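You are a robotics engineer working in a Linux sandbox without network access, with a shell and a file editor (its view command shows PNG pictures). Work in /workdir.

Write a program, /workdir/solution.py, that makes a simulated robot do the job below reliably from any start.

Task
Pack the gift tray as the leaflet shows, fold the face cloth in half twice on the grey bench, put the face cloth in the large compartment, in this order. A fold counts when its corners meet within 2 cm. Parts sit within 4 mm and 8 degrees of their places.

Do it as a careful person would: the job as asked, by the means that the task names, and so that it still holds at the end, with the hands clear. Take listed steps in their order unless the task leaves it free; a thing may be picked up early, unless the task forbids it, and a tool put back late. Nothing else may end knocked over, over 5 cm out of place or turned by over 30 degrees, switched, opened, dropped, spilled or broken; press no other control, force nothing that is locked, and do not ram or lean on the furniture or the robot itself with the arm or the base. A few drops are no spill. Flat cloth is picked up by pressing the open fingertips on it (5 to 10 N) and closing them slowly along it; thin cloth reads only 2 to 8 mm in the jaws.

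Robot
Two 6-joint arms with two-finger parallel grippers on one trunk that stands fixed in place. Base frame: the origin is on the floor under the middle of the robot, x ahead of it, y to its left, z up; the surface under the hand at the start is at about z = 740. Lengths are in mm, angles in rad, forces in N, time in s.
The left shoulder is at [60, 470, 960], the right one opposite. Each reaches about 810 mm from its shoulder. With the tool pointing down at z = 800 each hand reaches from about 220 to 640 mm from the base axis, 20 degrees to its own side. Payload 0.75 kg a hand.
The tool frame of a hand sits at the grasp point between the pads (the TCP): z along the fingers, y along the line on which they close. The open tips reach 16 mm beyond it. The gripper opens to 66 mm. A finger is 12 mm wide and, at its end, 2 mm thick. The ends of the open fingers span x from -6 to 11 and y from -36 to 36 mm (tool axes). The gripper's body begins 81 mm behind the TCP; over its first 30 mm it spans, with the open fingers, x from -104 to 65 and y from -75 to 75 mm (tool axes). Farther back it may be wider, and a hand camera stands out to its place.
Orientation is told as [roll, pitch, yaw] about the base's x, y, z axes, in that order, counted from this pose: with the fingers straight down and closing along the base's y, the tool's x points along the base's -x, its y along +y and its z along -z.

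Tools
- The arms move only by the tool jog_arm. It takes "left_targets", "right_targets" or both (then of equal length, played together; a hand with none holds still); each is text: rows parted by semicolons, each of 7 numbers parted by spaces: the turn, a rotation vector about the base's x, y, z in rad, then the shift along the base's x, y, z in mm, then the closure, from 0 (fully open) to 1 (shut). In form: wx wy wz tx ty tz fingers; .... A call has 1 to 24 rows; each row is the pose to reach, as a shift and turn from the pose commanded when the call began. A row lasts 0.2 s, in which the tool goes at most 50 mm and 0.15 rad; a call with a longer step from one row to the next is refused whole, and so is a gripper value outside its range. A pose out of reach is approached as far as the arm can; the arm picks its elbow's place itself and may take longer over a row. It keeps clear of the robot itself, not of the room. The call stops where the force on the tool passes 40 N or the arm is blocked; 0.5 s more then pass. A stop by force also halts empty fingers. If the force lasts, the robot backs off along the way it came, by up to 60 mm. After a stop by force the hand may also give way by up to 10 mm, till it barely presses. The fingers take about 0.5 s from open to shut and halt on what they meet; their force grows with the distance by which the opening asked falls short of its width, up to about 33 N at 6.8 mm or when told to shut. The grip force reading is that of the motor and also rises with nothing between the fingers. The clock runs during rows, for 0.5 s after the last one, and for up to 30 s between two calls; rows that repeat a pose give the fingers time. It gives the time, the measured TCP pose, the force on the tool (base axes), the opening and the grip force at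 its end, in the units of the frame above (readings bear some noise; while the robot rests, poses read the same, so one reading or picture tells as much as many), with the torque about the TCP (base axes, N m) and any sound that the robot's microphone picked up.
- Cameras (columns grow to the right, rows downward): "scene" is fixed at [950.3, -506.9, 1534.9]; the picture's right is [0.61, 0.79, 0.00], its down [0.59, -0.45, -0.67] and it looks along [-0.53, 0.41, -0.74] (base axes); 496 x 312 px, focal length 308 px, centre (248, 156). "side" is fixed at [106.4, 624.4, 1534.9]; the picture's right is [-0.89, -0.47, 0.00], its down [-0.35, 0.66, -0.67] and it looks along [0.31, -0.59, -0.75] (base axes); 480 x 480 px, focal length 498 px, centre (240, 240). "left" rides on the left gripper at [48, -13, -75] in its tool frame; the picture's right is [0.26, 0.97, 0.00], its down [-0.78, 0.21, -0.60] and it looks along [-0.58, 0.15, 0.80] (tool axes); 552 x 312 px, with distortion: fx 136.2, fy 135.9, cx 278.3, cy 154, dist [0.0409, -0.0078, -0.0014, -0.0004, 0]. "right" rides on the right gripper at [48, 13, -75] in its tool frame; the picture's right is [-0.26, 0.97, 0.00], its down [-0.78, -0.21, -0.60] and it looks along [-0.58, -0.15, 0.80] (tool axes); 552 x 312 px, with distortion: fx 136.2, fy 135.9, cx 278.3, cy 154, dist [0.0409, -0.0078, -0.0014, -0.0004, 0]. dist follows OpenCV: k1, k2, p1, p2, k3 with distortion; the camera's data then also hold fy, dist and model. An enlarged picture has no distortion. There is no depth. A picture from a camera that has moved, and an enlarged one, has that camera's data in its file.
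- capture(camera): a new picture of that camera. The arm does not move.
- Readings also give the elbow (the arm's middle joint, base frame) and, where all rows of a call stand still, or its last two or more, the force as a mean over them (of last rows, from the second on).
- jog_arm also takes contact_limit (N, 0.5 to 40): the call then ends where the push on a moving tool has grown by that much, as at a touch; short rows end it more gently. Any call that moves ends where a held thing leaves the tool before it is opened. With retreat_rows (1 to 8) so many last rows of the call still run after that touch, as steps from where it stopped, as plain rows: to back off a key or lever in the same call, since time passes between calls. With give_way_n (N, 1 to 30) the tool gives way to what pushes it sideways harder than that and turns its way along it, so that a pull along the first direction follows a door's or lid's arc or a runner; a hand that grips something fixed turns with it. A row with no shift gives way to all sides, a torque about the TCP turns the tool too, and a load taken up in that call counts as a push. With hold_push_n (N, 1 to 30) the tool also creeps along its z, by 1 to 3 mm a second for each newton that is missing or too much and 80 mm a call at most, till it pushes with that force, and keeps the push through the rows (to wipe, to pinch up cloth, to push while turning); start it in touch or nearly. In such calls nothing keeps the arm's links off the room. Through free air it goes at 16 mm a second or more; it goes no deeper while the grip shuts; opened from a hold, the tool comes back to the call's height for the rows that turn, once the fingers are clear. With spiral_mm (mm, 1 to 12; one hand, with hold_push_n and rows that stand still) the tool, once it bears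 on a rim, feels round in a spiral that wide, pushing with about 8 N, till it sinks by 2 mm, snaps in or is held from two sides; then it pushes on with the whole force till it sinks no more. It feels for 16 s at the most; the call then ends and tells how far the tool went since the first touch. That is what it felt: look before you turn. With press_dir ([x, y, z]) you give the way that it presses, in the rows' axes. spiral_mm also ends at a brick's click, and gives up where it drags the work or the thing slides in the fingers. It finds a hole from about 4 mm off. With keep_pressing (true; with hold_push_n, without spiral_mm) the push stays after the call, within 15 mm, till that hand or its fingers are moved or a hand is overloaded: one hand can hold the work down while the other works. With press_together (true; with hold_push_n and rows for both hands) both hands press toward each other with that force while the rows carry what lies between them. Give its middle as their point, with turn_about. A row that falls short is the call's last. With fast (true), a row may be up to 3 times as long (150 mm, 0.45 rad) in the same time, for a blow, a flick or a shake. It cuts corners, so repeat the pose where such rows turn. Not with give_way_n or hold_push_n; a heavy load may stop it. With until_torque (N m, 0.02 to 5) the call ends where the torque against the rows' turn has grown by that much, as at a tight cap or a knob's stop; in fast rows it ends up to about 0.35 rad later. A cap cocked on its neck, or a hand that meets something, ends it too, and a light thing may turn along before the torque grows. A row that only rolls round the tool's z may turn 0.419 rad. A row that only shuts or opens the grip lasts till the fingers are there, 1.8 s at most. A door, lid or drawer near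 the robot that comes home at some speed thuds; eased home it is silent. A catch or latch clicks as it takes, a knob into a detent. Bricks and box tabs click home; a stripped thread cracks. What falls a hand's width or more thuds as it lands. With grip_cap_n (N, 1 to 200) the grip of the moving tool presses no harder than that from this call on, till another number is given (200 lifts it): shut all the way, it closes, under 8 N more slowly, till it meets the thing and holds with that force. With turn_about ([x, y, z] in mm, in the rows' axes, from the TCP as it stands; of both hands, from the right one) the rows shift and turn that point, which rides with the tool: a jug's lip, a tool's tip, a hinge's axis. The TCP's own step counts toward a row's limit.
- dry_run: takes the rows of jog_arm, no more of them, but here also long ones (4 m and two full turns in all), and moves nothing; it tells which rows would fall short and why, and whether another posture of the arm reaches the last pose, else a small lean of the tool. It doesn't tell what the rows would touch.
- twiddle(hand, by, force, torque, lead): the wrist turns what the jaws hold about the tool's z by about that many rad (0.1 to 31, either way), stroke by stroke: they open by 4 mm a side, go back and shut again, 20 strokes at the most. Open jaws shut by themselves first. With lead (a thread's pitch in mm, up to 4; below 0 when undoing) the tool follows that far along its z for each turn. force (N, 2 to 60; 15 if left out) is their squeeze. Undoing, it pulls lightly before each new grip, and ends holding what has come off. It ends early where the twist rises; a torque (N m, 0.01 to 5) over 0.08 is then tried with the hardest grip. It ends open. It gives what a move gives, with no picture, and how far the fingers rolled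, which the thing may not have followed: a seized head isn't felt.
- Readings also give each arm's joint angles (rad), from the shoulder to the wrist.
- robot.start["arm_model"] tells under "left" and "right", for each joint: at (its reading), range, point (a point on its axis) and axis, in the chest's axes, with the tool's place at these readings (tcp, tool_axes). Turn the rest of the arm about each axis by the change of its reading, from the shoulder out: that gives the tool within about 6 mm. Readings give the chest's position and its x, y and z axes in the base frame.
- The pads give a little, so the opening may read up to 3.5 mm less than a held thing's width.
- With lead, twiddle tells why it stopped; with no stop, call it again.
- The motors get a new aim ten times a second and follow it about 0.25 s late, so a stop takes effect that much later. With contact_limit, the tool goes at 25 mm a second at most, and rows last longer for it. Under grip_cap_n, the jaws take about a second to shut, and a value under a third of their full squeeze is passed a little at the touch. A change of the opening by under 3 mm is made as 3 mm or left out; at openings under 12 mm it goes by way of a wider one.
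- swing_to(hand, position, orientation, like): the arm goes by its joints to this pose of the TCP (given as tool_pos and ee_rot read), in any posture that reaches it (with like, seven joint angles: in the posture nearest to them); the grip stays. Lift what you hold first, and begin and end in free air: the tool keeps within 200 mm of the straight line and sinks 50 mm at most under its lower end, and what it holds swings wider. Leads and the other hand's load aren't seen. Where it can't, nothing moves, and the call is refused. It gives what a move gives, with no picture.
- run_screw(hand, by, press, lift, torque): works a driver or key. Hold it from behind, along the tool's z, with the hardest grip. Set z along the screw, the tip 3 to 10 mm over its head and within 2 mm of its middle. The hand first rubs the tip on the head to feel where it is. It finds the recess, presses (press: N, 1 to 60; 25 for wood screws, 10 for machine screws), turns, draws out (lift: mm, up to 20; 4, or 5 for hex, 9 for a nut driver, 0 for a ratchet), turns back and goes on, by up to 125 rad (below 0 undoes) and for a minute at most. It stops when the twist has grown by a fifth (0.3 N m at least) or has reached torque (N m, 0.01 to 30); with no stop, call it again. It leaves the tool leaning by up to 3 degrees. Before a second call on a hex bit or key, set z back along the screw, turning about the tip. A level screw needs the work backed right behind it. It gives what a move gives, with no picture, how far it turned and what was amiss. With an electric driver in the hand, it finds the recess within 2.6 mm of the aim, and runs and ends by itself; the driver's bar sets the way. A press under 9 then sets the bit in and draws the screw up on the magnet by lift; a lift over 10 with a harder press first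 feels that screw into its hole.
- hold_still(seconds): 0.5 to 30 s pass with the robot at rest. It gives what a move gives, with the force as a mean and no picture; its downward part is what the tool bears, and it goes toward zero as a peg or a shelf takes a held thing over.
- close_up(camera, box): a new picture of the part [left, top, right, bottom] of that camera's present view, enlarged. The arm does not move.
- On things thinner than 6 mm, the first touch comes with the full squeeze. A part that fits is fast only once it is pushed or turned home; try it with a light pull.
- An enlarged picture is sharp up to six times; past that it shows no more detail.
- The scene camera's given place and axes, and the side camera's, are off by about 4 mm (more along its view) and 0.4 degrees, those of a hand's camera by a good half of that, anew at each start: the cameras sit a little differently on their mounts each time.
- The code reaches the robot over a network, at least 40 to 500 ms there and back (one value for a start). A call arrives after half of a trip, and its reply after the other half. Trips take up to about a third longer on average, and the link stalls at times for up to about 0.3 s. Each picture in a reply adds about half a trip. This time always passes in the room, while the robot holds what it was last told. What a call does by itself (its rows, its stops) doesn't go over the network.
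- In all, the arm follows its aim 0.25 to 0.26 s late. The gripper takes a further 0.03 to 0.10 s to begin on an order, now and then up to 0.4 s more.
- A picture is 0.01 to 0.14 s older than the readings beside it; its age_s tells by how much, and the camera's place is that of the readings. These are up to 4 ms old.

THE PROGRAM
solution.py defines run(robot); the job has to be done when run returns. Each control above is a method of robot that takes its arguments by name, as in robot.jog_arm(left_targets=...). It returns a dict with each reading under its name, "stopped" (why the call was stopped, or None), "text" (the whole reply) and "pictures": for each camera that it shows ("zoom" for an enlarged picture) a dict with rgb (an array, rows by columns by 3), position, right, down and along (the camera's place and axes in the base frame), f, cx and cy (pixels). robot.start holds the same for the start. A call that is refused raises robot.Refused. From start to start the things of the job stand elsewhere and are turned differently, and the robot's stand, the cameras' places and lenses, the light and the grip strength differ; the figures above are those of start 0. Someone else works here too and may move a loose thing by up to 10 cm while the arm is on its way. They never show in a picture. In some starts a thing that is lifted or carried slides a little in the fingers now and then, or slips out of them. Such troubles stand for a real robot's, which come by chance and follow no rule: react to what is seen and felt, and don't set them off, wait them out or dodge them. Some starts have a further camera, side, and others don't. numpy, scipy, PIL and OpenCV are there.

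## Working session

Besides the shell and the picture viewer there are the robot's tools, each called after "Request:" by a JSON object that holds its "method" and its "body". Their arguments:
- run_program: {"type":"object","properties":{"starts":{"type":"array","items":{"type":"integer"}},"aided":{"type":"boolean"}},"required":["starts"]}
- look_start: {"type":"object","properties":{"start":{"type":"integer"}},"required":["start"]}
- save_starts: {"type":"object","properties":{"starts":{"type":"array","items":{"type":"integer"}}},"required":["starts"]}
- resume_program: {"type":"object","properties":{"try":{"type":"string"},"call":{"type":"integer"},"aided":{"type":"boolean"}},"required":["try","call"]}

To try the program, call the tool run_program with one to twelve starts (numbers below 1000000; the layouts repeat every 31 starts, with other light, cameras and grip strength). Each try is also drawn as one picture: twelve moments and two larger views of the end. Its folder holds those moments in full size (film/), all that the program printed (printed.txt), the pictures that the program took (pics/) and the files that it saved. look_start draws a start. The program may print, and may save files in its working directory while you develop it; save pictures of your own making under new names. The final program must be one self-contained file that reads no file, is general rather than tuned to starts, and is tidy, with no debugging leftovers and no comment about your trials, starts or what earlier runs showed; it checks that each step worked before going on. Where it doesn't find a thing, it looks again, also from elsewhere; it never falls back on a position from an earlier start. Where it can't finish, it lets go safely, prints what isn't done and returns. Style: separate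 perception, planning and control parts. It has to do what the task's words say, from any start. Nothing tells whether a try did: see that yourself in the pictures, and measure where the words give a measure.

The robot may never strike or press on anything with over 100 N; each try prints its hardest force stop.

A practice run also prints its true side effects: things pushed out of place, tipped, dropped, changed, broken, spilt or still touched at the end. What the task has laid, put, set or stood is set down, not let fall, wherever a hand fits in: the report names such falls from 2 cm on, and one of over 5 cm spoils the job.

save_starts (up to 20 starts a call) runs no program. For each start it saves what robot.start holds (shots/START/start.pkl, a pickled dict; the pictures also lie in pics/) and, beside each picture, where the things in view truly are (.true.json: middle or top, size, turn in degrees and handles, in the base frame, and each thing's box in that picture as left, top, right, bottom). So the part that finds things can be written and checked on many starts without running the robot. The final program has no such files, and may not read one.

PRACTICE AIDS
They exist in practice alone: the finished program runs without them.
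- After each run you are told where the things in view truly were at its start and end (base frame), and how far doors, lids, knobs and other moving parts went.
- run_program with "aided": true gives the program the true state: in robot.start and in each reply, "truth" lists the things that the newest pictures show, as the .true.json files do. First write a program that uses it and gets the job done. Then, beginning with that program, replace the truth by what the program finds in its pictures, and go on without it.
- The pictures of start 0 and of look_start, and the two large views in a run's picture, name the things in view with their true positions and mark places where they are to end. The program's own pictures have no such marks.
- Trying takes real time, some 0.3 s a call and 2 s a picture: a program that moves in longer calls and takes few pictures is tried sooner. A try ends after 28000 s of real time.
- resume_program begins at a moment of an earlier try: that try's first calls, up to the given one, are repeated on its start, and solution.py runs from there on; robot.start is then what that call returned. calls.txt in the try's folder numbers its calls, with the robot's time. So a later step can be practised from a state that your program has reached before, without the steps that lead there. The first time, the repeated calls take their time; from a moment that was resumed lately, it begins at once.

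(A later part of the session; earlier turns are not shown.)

View /workdir/tmp/m.png

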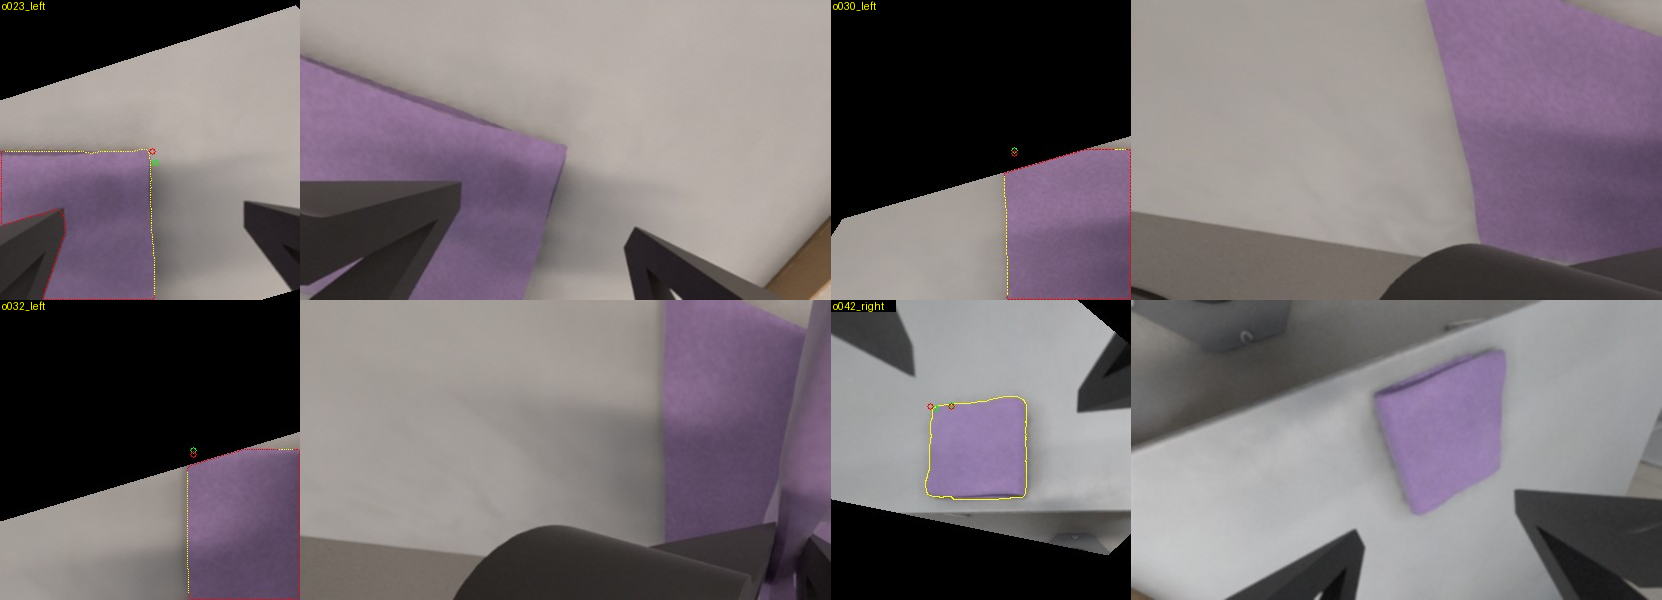

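```bash
cd /workdir; ls; wc -l src/*; cat src/g_folding*
```

```text
__pycache__
an
exp
pics
runs
shots
solution.py
src
start0
tmp
tools
  180 src/a_geometry.py
   68 src/b_models.py
  410 src/c_perception.py
   63 src/c_perception2.py
  136 src/d_planning.py
   73 src/d_planning2.py
  145 src/e_control.py
  417 src/f_packing.py
  330 src/g_folding.py
   16 src/z_main.py
 1838 total


class Folder:
    """Folds the cloth twice and lays it in the tray."""

    HEM, INSIDE, HOLD, FLAP = 16.0, 8.0, 24.0, 25.0

    def __init__(self, cell):
        self.cell, self.world, self.eyes, self.motion = cell, cell.world, cell.eyes, cell.motion
        self.hands = (cell.right, cell.left)
        self.folds, self.trails, self.centre = 0, 0, None

    def log(self, tag):  #D
        pass  #D
  #D
    def run(self):
        """Looks the cloth over before each step, and starts anew where it does not lie as it should."""
        for _ in range(24):
            outline = self.look_over() if self.folds else None
            self.log("STATE%d" % self.folds)
            if self.folds and not is_folded(outline, self.folds):
                self.folds = 0
                self.loosen()
            if self.folds == 0:
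                done = self.take_hem(self.find_hem()) and self.fold_once()
            elif self.folds == 1:
                done = self.fold_twice(outline.box()[0])
            elif in_compartment(outline, self.world.place_of(self.cell.tray)):
                return
            else:
                done = self.stow(*outline.box())
            if done:
                self.folds = min(self.folds + 1, 2)
            else:
                self.log("FAILED")
                self.let_go()
        raise Trouble("the face cloth did not stay folded")

    @property
    def site(self):
        """Where the middle of the once folded cloth's open edge is to lie."""
        return np.array([self.cell.front + 134, 130.0])

    def outline(self, hand, centre, radius, layers=1):
        view = self.eyes.look(hand.name, np.r_[centre, BENCH] + ring(radius, 0))
        return ClothOutline(view, self.world.camera(view), centre, radius, BENCH + LAYER * (layers + 0.5) / 2)

    def corner_near(self, hand, expected, radius, layers=1, arm=30):
        """The corner that the hand sees nearest to the expected one, or None."""
        found = [corner for corner in self.outline(hand, expected.place, radius + 60, layers).corners(arm, 2.5 + layers)
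                 if norm(corner.place - expected.place) < radius and abs(wrap(corner.yaw - expected.yaw)) < 0.7]
        print("  near", hand.name, expected.place, [(c.place, np.degrees(c.yaw), c.flaw) for c in found])  #D
        return min(found, key=lambda corner: norm(corner.place - expected.place) / 10 + corner.flaw, default=None)

    def locate(self):
        """The middle of the cloth, looked for from more places until it is seen."""
        cell = self.cell
        plan = Plan(WORK_AREA[0] - 60, WORK_AREA[1] + 60, 6.0)
        for number in range(4):
            poses = {hand: lookouts(hand.name)[number if number < 3 or hand is cell.right else 0] for hand in self.hands}
            for hand in self.hands[::-1]:
                if number:
                    cell.travel(hand, poses[hand])
                else:
                    cell.rest(hand)
            mask = covered_bench(self.world, [self.eyes.look(name) for name in HANDS], plan, ["purple"])
            if mask.sum() * plan.cell ** 2 > 6000:
                return np.median(plan.places[mask], axis=0)
        raise Trouble("the face cloth was not found")

    def survey(self, hand, centre, layers=1, yaw=None):
        """The cloth's whole outline as a hand sees it from above."""
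        self.cell.rest(*[other for other in self.hands if other is not hand])
        pose = viewpoint(hand.arm, centre, 250, yaw)
        self.cell.travel(hand, reachable(hand.arm, pose + np.r_[25 * tool_frame(pose)[:3, 0], 0, 0, 0]), Hand.WIDEST)
        return self.outline(hand, centre, 230, layers)

    def look_over(self):
        """The folded cloth's outline as the hand that is to take it next sees it."""
        cell = self.cell
        hand, yaw = (cell.left, np.pi) if self.folds == 1 else (cell.right, 0.0)
        if self.folds == 2:
            cell.rest(cell.left)
            cell.look_at_tray()
        for attempt in range(3):
            outline = self.survey(hand, self.centre, 2 * self.folds, yaw)
            print("  box", outline.area, outline.area > 6000 and outline.box()[1], outline.clear.mean())  #D
            seen = outline.points.mean(axis=0) if outline.area > 6000 else self.locate()
            moved, self.centre = norm(seen - self.centre), seen
            if moved < 35 and (attempt or is_folded(outline, self.folds)):
                break
        return outline

    def pinch(self, hand, pose, gap, heights=(-4.0, -8.0, -12.0)):
        """Presses the open fingertips on the cloth and closes them along it. Tells whether they hold it."""
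        self.motion.set_jaws({hand: gap})
        if self.bear_down(hand, np.r_[pose[:2], BENCH, pose[3:]], heights) is None:
            return False
        self.motion.set_jaws({hand: 0.0}, rows=8)
        self.motion.set_jaws({hand: 0.0})
        self.log("pinched")
        return self.holding(hand)

    def bear_down(self, hand, pose, heights):
        """Aims at these heights over a pose in turn till the fingertips press. Returns the last; None after a stop."""
        for height in heights:
            if self.motion.follow({hand: [raised(pose, height)]}, step=8, press=True):
                return None
            self.log("down")
            if hand.pose[2] - pose[2] - height > 4.5:
                break
        return height

    def scoop(self, hand, place, inward):
        """Slides one fingertip along the bench under a fold, and brings the other one down on top of it."""
        gap = 58.0
        hover = scoop_pose(hand.arm, place, inward, -12, gap, BENCH + 7)
        self.cell.travel(hand, raised(hover, 25), gap)
        self.motion.follow({hand: [hover]}, step=9)
        self.motion.settle({hand: hover}, 2.5, 1)
        self.log("hover")
        under = scoop_pose(hand.arm, place, inward, 18, gap, BENCH + 7 + hand.pose[2] - hover[2])
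        if self.motion.follow({hand: [under]}, step=4, hold_push_n=1.5, press_dir=[0, 0, -1]):
            return False
        self.log("under")
        level = hand.pose[2] - gap / 2 * np.sin(SCOOP_LEAN)
        self.motion.follow({hand: [scoop_pose(hand.arm, place, inward, 38, 12, level + 3)]}, step=3, gaps={hand: 12.0})
        self.motion.set_jaws({hand: 0.0}, rows=2)
        self.log("scooped")
        return self.holding(hand)

    @staticmethod
    def holding(*hands):
        return all(1.2 < hand.opening < 40 and hand.gap == 0 for hand in hands)

    def release(self, *hands, gap=30.0, rows=5):
        self.motion.set_jaws({hand: gap for hand in hands}, rows=rows)
        self.log("open")
        self.motion.follow({hand: [raised(hand.pose, 25), reachable(hand.arm, raised(hand.pose, 70))] for hand in hands},
                           step=14)
        self.log("free")

    def let_go(self):
        """Frees the hands after a step that failed. Cloth that hangs from a hand is laid down first."""
        for hand in sorted(self.hands, key=self.holding):
            if self.holding(hand) and hand.pose[2] > BENCH + 45:
                if self.folds == 0 and not self.holding(*self.hands):
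                    self.trail(hand)
                    continue
                holders = [other for other in self.hands if self.holding(other)]
                self.motion.follow({other: [reachable(other.arm, raised(other.pose, BENCH + 30 - other.pose[2]))]
                                    for other in holders}, step=14)
            if hand.gap < 20 or hand.pose[2] < BENCH + 60:
                self.release(hand, gap=45.0)

    def take_edge(self, hand, corner, side, layers, back, gap):
        """Pinches the side edge by a corner, having looked at it from high and from close above."""
        def pose(height, back=back):
            return edge_pose(hand.arm, corner, side, self.INSIDE, back, BENCH + height, 0.12)

        for height, radius in ((120, 110), (38 + LAYER * layers, 25)):
            self.cell.travel(hand, pose(height, min(back, 25)), Hand.WIDEST)
            corner = self.corner_near(hand, corner, radius, layers)
            if corner is None:
                return False
        self.cell.go(hand, [pose(30 + LAYER * layers), pose(18 + LAYER * layers)], step=12, gaps={hand: gap})
        self.motion.settle({hand: pose(18 + LAYER * layers)}, 2.0)
        held = self.pinch(hand, pose(0), gap)
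        print("  miss", pose(0) - hand.pose)  #D
        return held

    def take_heap(self, place, gap):
        """Pinches the cloth at a place with the hand that reaches it best, and returns that hand."""
        cell = self.cell
        poses = {hand: best_pose(hand.arm, place, BENCH + 12, hand.arm.bearing(place) + np.array([0, -0.5, 0.5]),
                                 cell.far, hand.pose) for hand in self.hands}
        hand = min(self.hands, key=lambda hand: poses[hand][1])
        cell.rest(*[other for other in self.hands if other is not hand])
        cell.travel(hand, raised(poses[hand][0], 70), Hand.WIDEST)
        self.pinch(hand, poses[hand][0], gap, (12.0, 4.0, -4.0, -8.0))
        return hand

    def drag(self, grip, shift, turned):
        """Grips the cloth at a place and slides it over the bench."""
        hand = self.take_heap(grip, Hand.WIDEST)
        if self.holding(hand):
            here = hand.pose
            end = make_pose(here[:2] + shift, here[2] + 2, here[3] + turned, here[4:])
            self.cell.go(hand, [reachable(hand.arm, end)], step=16)
            self.log("dragged")
        self.release(hand, gap=60.0)

    def trail(self, hand):
        """Lets the cloth hang from one hand and draws it out on the bench."""
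        first, last = trail_ends(hand.name, self.site, self.trails)
        self.trails += 1
        self.cell.rest(*[other for other in self.hands if other is not hand])
        here = hand.pose

        def pose(place, height):
            return reachable(hand.arm, make_pose(place, BENCH + height, here[3]))

        self.cell.go(hand, [pose(here[:2], max(200, here[2] - BENCH)), pose(here[:2], 380), pose(first, 380)], step=30)
        self.log("hung")
        self.cell.go(hand, [pose(first, 345), pose(first + 0.85 * (last - first), 70), pose(last, 22)], step=22)
        self.log("trailed")
        self.release(hand, gap=45.0)

    def loosen(self):
        """Takes the cloth up and draws it out, so that other parts of it show."""
        hand = self.take_heap(self.locate(), 44.0)
        if self.holding(hand):
            self.trail(hand)
        else:
            self.release(hand, gap=45.0)

    def find_hem(self):
        """Brings two neighbouring corners to where the hands can take them, and returns them."""
        goal = self.site + [35, 0]
        for _ in range(10):
            centre = self.locate()
            outlines = [self.survey(hand, centre) for hand in self.hands[::-1]]
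            pair = corner_pair([outline.corners() for outline in outlines])
            print("pair", [[(c.place, np.degrees(c.yaw), c.flaw) for c in cs] for cs in [o.corners() for o in outlines] + [pair or []]])  #D
            self.log("pair")
            if pair is None:
                self.loosen()
                continue
            line, middle = pair[1].place - pair[0].place, (pair[0].place + pair[1].place) / 2
            turned = wrap(np.pi / 2 - angle_of(line))
            if norm(middle - goal) < 60 and abs(turned) < 0.45:
                return pair
            grip = middle + 72 * heading(angle_of(line) + np.pi / 2)
            turned = np.clip(turned, -1.3, 1.3)
            self.drag(grip, goal + 72 * heading(angle_of(line) + turned + np.pi / 2) - grip, turned)
        raise Trouble("the face cloth could not be laid out")

    def take_hem(self, pair):
        """Pinches both ends of a hem."""
        right, left = self.hands
        self.cell.rest(left)
        if not self.take_edge(right, pair[0], -1, 1, self.HEM, 36.0):
            return False
        aside = reachable(right.arm, make_pose(right.pose, BENCH + 22, np.pi, (0, 0.5)))
        self.cell.go(right, [raised(right.pose, 14), aside])
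        self.log("aside")
        return self.holding(right) and self.take_edge(left, pair[1], 1, 1, self.HEM, 36.0) and self.holding(right)

    def spread(self, ends, width, *stations, step=18):
        """Moves both hands with the hem through stations (back from the ends, height, lean forward)."""
        middle, line = (ends[0] + ends[1]) / 2, unit(ends[1] - ends[0])
        backward = angle_of(line) + np.pi / 2
        paths = {hand: [reachable(hand.arm, make_pose(
            middle + OWN_SIDE[hand.name] * (width / 2 - self.HOLD) * line + back * heading(backward), BENCH + height,
            backward, -0.25 * OWN_SIDE[hand.name] * line - lean * heading(backward))) for back, height, lean in stations]
            for hand in self.hands}
        stopped = self.motion.follow(paths, step=step)
        self.log("spread")
        return not stopped and self.holding(*self.hands)

    def fold_once(self):
        """Hangs the cloth from the held hem, lays its lower half on the bench and the hem on the opposite one."""
        self.log("HEM")
        width = CLOTH - 8
        lower = [Corner(self.site + [0, side * CLOTH / 2], yaw) for side, yaw in ((-1, np.pi / 2), (1, np.pi))]
        ends = [corner.place for corner in lower]
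        if not (self.spread(ends, width - 35, (-15, 130, 0.1), step=25)
                and self.spread(ends, width, (-30, 325, 0.2), (-57, 305, 0.2), step=25)
                and self.spread(ends, width, (-7, 250, 0.2), (83, 190, 0.2), (150, 120, 0.2), (110, 120, 0.2),
                                (60, 85, 0.25))):
            return False
        for station, radius in (((self.HEM + 12, 45, 0.1), 70), ((self.HEM, 17, 0.0), 30)):
            lower = [self.corner_near(hand, corner, radius, arm=26) or corner for hand, corner in zip(self.hands, lower)]
            width = min(norm(lower[1].place - lower[0].place), CLOTH + 12) - 4
            if not self.spread([corner.place for corner in lower], width, station, step=12):
                return False
        self.release(*self.hands)
        self.centre = (lower[0].place + lower[1].place) / 2 - [CLOTH / 4, 0]
        return True

    def fold_twice(self, corners):
        """Lays the right end of the once folded cloth on its left end."""
        hand, back = self.cell.left, CLOTH / 4
        if not self.take_edge(hand, corners[0], -1, 2, back, 40.0):
            return False
        start, end = hand.pose, corners[1]

        def over(share, height):
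            place = start[:2] + share * (end.at(back, self.FLAP) - start[:2])
            yaw = start[3] + share * wrap(end.yaw - start[3])
            return reachable(hand.arm, make_pose(place, BENCH + height, yaw, 0.2 * share * heading(yaw + np.pi / 2)))

        for stations, radius in ((((0.05, 60), (0.25, 102), (0.5, 118)), 45), (((0.8, 92),), 20), (((0.95, 55), (1, 26)), 0)):
            moved = self.cell.go(hand, [over(*station) for station in stations], step=15)
            self.log("arc")
            if not (moved and self.holding(hand)):
                return False
            if radius:
                end = self.corner_near(hand, end, radius, 2) or end
        self.motion.settle({hand: over(1, 26)}, 3.0, 1)
        self.release(hand)
        self.centre = end.at(back, back)
        return True

    def stow(self, corners, sides):
        """Takes the stack by its last fold, and draws it over the tray's wall into the large compartment."""
        cell, hand = self.cell, self.cell.right
        if not self.scoop(hand, (corners[0].place + corners[3].place) / 2, corners[0].yaw):
            return False
        start, end = hand.pose, self.world.place_of(cell.tray) @ frame(LARGE_COMPARTMENT)

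        def pose(place, height, yaw, lean):
            return reachable(hand.arm, make_pose(place, BENCH + height, yaw, lean * heading(yaw + np.pi / 2)))

        def inside(*stations):
            return [pose(apply(end, np.array([0, y, 0])), height, yaw_of(end), lean) for y, height, lean in stations]

        gate = inside((205, 45, 0.55))[0]
        steer = np.clip(wrap(angle_of(start[:2] - gate[:2]) - np.pi / 2), -0.45, 0.45)
        approach = [pose(start[:2] + share * (gate[:2] - start[:2]), height, steer, 0.6) for share, height in ((0.25, 35), (0.8, 40))]
        for path in (approach + [gate], inside((150, 62, 0.5), (70, 62, 0.5)), inside((10, 45, 0.45), (-46, 26, 0.45))):
            moved = cell.go(hand, path, step=18)
            self.log("stow")
            self.centre = hand.pose[:2] + [0, 35]
            if not (moved and self.holding(hand)):
                return False
        self.motion.set_jaws({hand: 32.0}, rows=4)
        cell.go(hand, [drawn_back(hand.pose, 30), raised(drawn_back(hand.pose, 45), 50)], step=16)
        self.log("free")
        return True
```

```bash
cd /workdir; cat src/a_geometry* src/d_planning2* src/e_control*
```

```text
"""Pack the gift tray, fold the face cloth twice and lay it in the large compartment.

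Lengths are in mm and angles in rad. A frame is a 4 x 4 matrix. A pose is the vector
[x, y, z, yaw, lean_x, lean_y] of the fingertips of a tool that points down but for its lean.
"""
import itertools

import cv2
import numpy as np
from scipy import ndimage
from scipy.spatial import ConvexHull
from scipy.spatial.transform import Rotation

BENCH = 740.0
HANDS = ("left", "right")


class Trouble(Exception):
    """A step that could not be done."""


# ======================================================================== geometry

UP = np.array([0.0, 0.0, 1.0])
TOOL_DOWN = np.diag([-1.0, 1.0, -1.0])
FINGERTIPS = np.array([3.3, 0.0, 16.0])
WRIST = np.array([0.0, 0.0, -200.0])


def turn(vector):
    return cv2.Rodrigues(np.array(vector, float))[0]


def turn_vector(axes):
    return Rotation.from_matrix(axes).as_rotvec()


def nearest_turn(matrix):
    u, _, v = np.linalg.svd(matrix)
    return u @ v


def norm(vector):
    return np.linalg.norm(vector, axis=-1)


def unit(vector):
    return vector / np.maximum(norm(vector), 1e-9)[..., None]


def cross(first, second):
    """The cross product of vectors in a plane."""
    return first[..., 0] * second[..., 1] - first[..., 1] * second[..., 0]


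def wrap(angle, period=2 * np.pi):
    return (angle + period / 2) % period - period / 2


def heading(angle):
    return np.array([np.cos(angle), np.sin(angle)])


def angle_of(vector):
    return np.arctan2(vector[1], vector[0])


def frame(origin, axes=np.eye(3)):
    result = np.eye(4)
    result[:3, :3], result[:3, 3] = axes, origin
    return result


def level_frame(x, y, z, yaw):
    return frame([x, y, z], turn(UP * yaw))


def nudge(change):
    """The frame of a small shift and turn."""
    return frame(change[:3], turn(change[3:6]))


def inverse(rigid):
    return frame(-rigid[:3, :3].T @ rigid[:3, 3], rigid[:3, :3].T)


def apply(rigid, points):
    return points @ rigid[:3, :3].T + rigid[:3, 3]


def yaw_of(rigid):
    return angle_of(rigid[:, 0])


def tilt_of(rigid):
    return np.arccos(np.clip(rigid[2, 2], -1, 1))


def make_pose(place, z, yaw, lean=(0.0, 0.0)):
    return np.array([place[0], place[1], z, yaw, lean[0], lean[1]])


def raised(pose, by):
    return pose + np.array([0, 0, by, 0, 0, 0])


def tool_frame(pose):
    axes = turn([pose[5], -pose[4], 0]) @ turn(UP * pose[3]) @ TOOL_DOWN
    return frame(pose[:3] - axes @ FINGERTIPS, axes)


def drawn_back(pose, by):
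    """The pose moved backward along the fingers."""
    return pose - np.r_[by * tool_frame(pose)[:3, 2], 0, 0, 0]


def wrist_of(pose):
    return apply(tool_frame(pose), WRIST)


def swung(pose, goal):
    """The pose with the goal's place and yaw that is reached from the given one by the wrist alone."""
    result = np.r_[goal[:2], pose[2], goal[3], pose[4:]]
    for _ in range(6):
        miss = wrist_of(result) - wrist_of(pose)
        result += np.r_[0, 0, -miss[2], 0, miss[:2] / norm(FINGERTIPS - WRIST)]
    return result


def pose_of(tool, near_yaw):
    pointing = tool[:3, 2]
    lean = unit(pointing[:2]) * np.arccos(np.clip(-pointing[2], -1, 1))
    yaw = angle_of((turn([-lean[1], lean[0], 0]) @ tool[:3, :3] @ TOOL_DOWN)[:, 0])
    return np.r_[apply(tool, FINGERTIPS), near_yaw + wrap(yaw - near_yaw), lean]


class Arm:
    """Kinematics of one arm."""

    JOINTS = [0, 1, 3, 4, 5, 6]

    def __init__(self, model, chest):
        self.zero = np.array(model["at"])[self.JOINTS]
        self.points = np.array(model["point"])[self.JOINTS] + chest
        self.axes = unit(np.array(model["axis"])[self.JOINTS])
        self.tool = frame(np.array(model["tcp"]) + chest, nearest_turn(np.array(model["tool_axes"]).T))
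        self.shoulder = self.points[1]

    def links(self, joints):
        link = np.eye(4)
        for point, axis, angle in zip(self.points, self.axes, joints - self.zero):
            axes = turn(axis * angle)
            link = link @ frame(point - axes @ point, axes)
            yield link

    def tool_at(self, joints):
        *_, last = self.links(joints)
        return last @ self.tool

    def joints_for(self, target, joints):
        """The joint angles near the given ones that bring the tool nearest to the target."""
        for _ in range(25):
            links = list(self.links(joints))
            tool = links[-1] @ self.tool
            miss = np.r_[target[:3, 3] - tool[:3, 3], 200 * turn_vector(target[:3, :3] @ tool[:3, :3].T)]
            if norm(miss) < 0.02:
                break
            axes = np.array([link[:3, :3] @ axis for link, axis in zip(links, self.axes)])
            points = np.array([apply(link, point) for link, point in zip(links, self.points)])
            slopes = np.hstack([np.cross(axes, tool[:3, 3] - points), 200 * axes]).T
            step = np.linalg.solve(slopes.T @ slopes + 25 * np.eye(6), slopes.T @ miss)
            joints = joints + step / max(1.0, abs(step).max() / 0.3)
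        return joints

    def bearing(self, place):
        return angle_of(np.asarray(place)[:2] - self.shoulder[:2])

    def stretch(self, pose):
        """How far the wrist is from the shoulder in this pose."""
        return norm(wrist_of(pose) - self.shoulder)


CLOTH = 272.0
LAYER = 6.0
SCOOP_LEAN = 0.82
OWN_SIDE = {"left": 1, "right": -1}


def reachable(arm, pose, way=None):
    """The pose, leaned that way, or else away from the shoulder, as far as it takes to reach it."""
    away = np.r_[0, 0, 0, 0, 0.02 * heading(arm.bearing(pose) if way is None else way)]
    while arm.stretch(pose) > REACH and norm(pose[4:]) < 1:
        pose = pose + away
    return turned_near(pose, arm)


def corner_pair(seen):
    """Of the corners seen from two places, the likeliest two ends of one hem, anticlockwise; or None.

    A corner that lies on the bench shows at the same place from both; the tip of a raised fold does not.
    """
    corners = [Corner(corner.place, corner.yaw, corner.flaw + 4) for corner in seen[0] + seen[1]]
    for first, second in itertools.product(*seen):
        apart = norm(first.place - second.place)
        if apart < 16:
            corners.append(Corner((first.place + second.place) / 2, first.yaw + wrap(second.yaw - first.yaw) / 2,
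                                  (first.flaw + second.flaw) / 2 + (apart / 8) ** 2))
    choices = []
    for first, second in itertools.permutations(corners, 2):
        line = second.place - first.place
        bends = abs(wrap(np.array([first.yaw, second.yaw - np.pi / 2]) - angle_of(line)))
        if 140 < norm(line) < CLOTH + 25 and bends.max() < 1.25:
            cost = first.flaw + second.flaw + max(0.0, CLOTH - 25 - norm(line)) / 20 + (bends ** 2).sum()
            choices.append((cost + abs(wrap(angle_of(line) - np.pi / 2)) / 2, first, second))
    return min(choices, key=lambda choice: choice[0])[1:] if choices else None


def edge_pose(arm, corner, side, inside, back, z, lean):
    """A pose by the left (side 1) or right (side -1) end of a hem that closes along it, the camera beyond it.

    It lies inside from the side edge and back from the hem, and leans inward.
    """
    inward, backward = corner.yaw + np.pi / 2 * np.array([side > 0, side < 0])
    place = corner.place + inside * heading(inward) + back * heading(backward)
    return reachable(arm, make_pose(place, z, backward, lean * heading(inward)))


def scoop_pose(arm, place, inward, inside, gap, z):
    """A pose that leans toward a fold at this place, with the lower fingertip so far inside it and at the level z."""
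    middle = place + (inside + gap / 2 * np.cos(SCOOP_LEAN)) * heading(inward)
    return reachable(arm, make_pose(middle, z + gap / 2 * np.sin(SCOOP_LEAN), inward - np.pi / 2,
                                    SCOOP_LEAN * heading(inward)), inward)


def trail_ends(hand, site, number):
    """Where a hanging cloth first touches the bench, and where the hand ends that draws it out."""
    ways = ([((-40, 330), (30, -30)), ((-80, 130), (190, 90)), ((30, -10), (-20, 350))] if hand == "left"
            else [((-80, -40), (170, -90))])
    return site + np.array(ways[number % len(ways)])


def is_folded(outline, folds):
    """Whether the outline is that of the cloth with all its corners together after so many folds."""
    if outline.area < 6000:
        return False
    sides = outline.box()[1]
    excess = sides - (CLOTH / 2, CLOTH / folds)
    return outline.area > 0.88 * sides.prod() and -10 < excess.min() and (excess < (17, 26 if folds == 1 else 21)).all()


def in_compartment(outline, tray):
    local = apply(inverse(tray), np.c_[outline.points, np.full(len(outline.points), BENCH)]) - LARGE_COMPARTMENT
    return bool((abs(local[:, :2]) < COMPARTMENT_SIZE / 2 + 3).all())


# ========================================================================= control

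class Hand:
    """One arm's readings, and what is known of its commands."""

    FRICTION = np.array([4.0, 14.0, 7.5, 5.0, 6.0, 4.0]) / 1000
    SAG = np.array([0.0, 0.0, -22.0, 0.0, 11.0, 0.0]) / 1000
    WIDEST = 66.0

    def __init__(self, name, world, start):
        self.name, self.world, self.arm = name, world, world.arms[name]
        self.lead, self.pressing = np.zeros(6), None
        self.read(start)
        self.gap = self.opening if self.opening < self.WIDEST - 1 else self.WIDEST

    def read(self, reply):
        self.world.arm_moved(self.name, np.array(reply[self.name + "_joint angles"])[Arm.JOINTS])
        self.opening = self.world.openings[self.name] = reply[self.name + "_opening"]

    @property
    def tool(self):
        return self.world.tool(self.name)

    @property
    def pose(self):
        tool = self.tool
        return pose_of(tool, self.arm.bearing(tool[:3, 3]))

    def command(self):
        """The frame that the motors are thought to aim at."""
        if self.pressing is not None:
            return self.pressing
        return self.arm.tool_at(self.world.joints[self.name] + self.SAG + self.lead)

    def commands_for(self, poses):
        """Frames to command so that the tool passes these poses in spite of the joints' friction."""
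        offsets = self.world.joint_offsets(self.name)
        joints = resting = self.world.joints[self.name]
        for pose in poses:
            joints = self.arm.joints_for(tool_frame(pose), joints + offsets) - offsets
            moving = abs(joints - resting) > 0.0012
            self.lead = np.where(moving, np.sign(joints - resting) * self.FRICTION, self.lead)
            resting = np.where(moving, joints, resting)
            yield self.arm.tool_at(resting + self.SAG + self.lead)


class Motion:
    """Moves the hands along paths of poses."""

    def __init__(self, robot, world):
        self.robot = robot
        self.hands = {name: Hand(name, world, robot.start) for name in HANDS}

    def call(self, tool, **arguments):
        reply = getattr(self.robot, tool)(**arguments)
        for hand in self.hands.values():
            hand.read(reply)
        return reply

    def follow(self, paths, step=36.0, gaps=None, press=False, **options):
        """Takes each hand through its poses, in step with the other. Tells why it stopped, if it did.

        With press, the last pose lies beyond something on which the hand is to bear.
        """
        corners = {hand: np.array([hand.pose, *path]) for hand, path in paths.items()}
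        legs = np.max([np.maximum(norm(np.diff(c[:, :3], axis=0)), 290 * norm(np.diff(c[:, 3:], axis=0)))
                       for c in corners.values()], axis=0)
        times = np.concatenate([k + np.linspace(0, 1, max(1, int(np.ceil(leg / step))) + 1)[1:]
                                for k, leg in enumerate(legs)])
        plans = {}
        for hand, poses in corners.items():
            dense = np.array([np.interp(times, np.arange(len(poses)), column) for column in poses.T]).T
            frames = [hand.command(), *hand.commands_for(dense)]
            gap = (gaps or {}).get(hand, hand.gap)
            plans[hand] = list(zip(frames, np.linspace(hand.gap, gap, len(frames))))
            hand.pressing = frames[-1] if press else None
        return self.play(self.refined(plans), options)

    @staticmethod
    def refined(plans):
        """The plans with rows put in where a step would be too long."""
        result = {hand: plan[:1] for hand, plan in plans.items()}
        for k in range(1, len(next(iter(plans.values())))):
            steps = {hand: row_between(plan[k - 1][0], plan[k][0]) for hand, plan in plans.items()}
            count = int(max(max(norm(s[:3]) / 0.145, norm(s[3:]) / 48) for s in steps.values())) + 1
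            for hand, step in steps.items():
                before = plans[hand][k - 1][0]
                result[hand] += [(frame(before[:3, 3] + step[3:] * share, turn(step[:3] * share) @ before[:3, :3]),
                                  plans[hand][k][1]) for share in np.arange(1, count + 1) / count]
        return result

    def play(self, plans, options):
        rows = len(next(iter(plans.values()))) - 1
        for part in np.array_split(np.arange(1, rows + 1), (rows + 23) // 24):
            targets = {}
            for hand, plan in plans.items():
                targets[hand.name + "_targets"] = ";".join(
                    " ".join("%.4f" % value for value in
                             [*row_between(plan[part[0] - 1][0], plan[k][0]), 1 - plan[k][1] / Hand.WIDEST])
                    for k in part)
                hand.gap = plan[part[-1]][1]
            reply = self.call("jog_arm", **targets, **options)
            stopped = reply["stopped"] or ("out of reach" if "out of reach" in reply["text"] else None)
            if stopped:
                for hand in plans:
                    hand.lead, hand.pressing = np.zeros(6), None
                return stopped
        return None

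    def settle(self, targets, within=1.5, tries=2):
        """Corrects a move's sideways miss; a small one with the wrist alone, which sticks least."""
        for _ in range(tries):
            paths = {}
            for hand, pose in targets.items():
                miss = pose - hand.pose
                if max(norm(miss[:2]), 80 * abs(miss[3])) > within:
                    paths[hand] = [swung(hand.pose, pose) if norm(miss[:2]) < 7 else pose]
            if not paths or self.follow(paths):
                return

    def sink(self, hand, depth, within=1.5, down=-UP, **options):
        """Lowers the hand by a depth. Tells why it stopped, if it did."""
        start, way = hand.pose, np.r_[down, 0, 0, 0]
        stopped = self.follow({hand: [start + depth * way]}, step=7, **options)
        short = depth - (hand.pose - start) @ way
        if not stopped and short > within:
            stopped = self.follow({hand: [start + (depth - 0.35 * short) * way]}, **options)
        return stopped

    def set_jaws(self, gaps, rows=1, **options):
        """Brings the jaws to these gaps while the arms stand still."""
        for count in (rows, 1, 1):
            plans = {hand: [(np.eye(4), value) for value in np.linspace(hand.gap, gap, count + 1)]
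                     for hand, gap in gaps.items()}
            if self.play(plans, options) != "out of reach":
                return

    def wait(self, seconds):
        self.call("hold_still", seconds=seconds)


def row_between(first, second):
    return np.r_[turn_vector(second[:3, :3] @ first[:3, :3].T), second[:3, 3] - first[:3, 3]]
```

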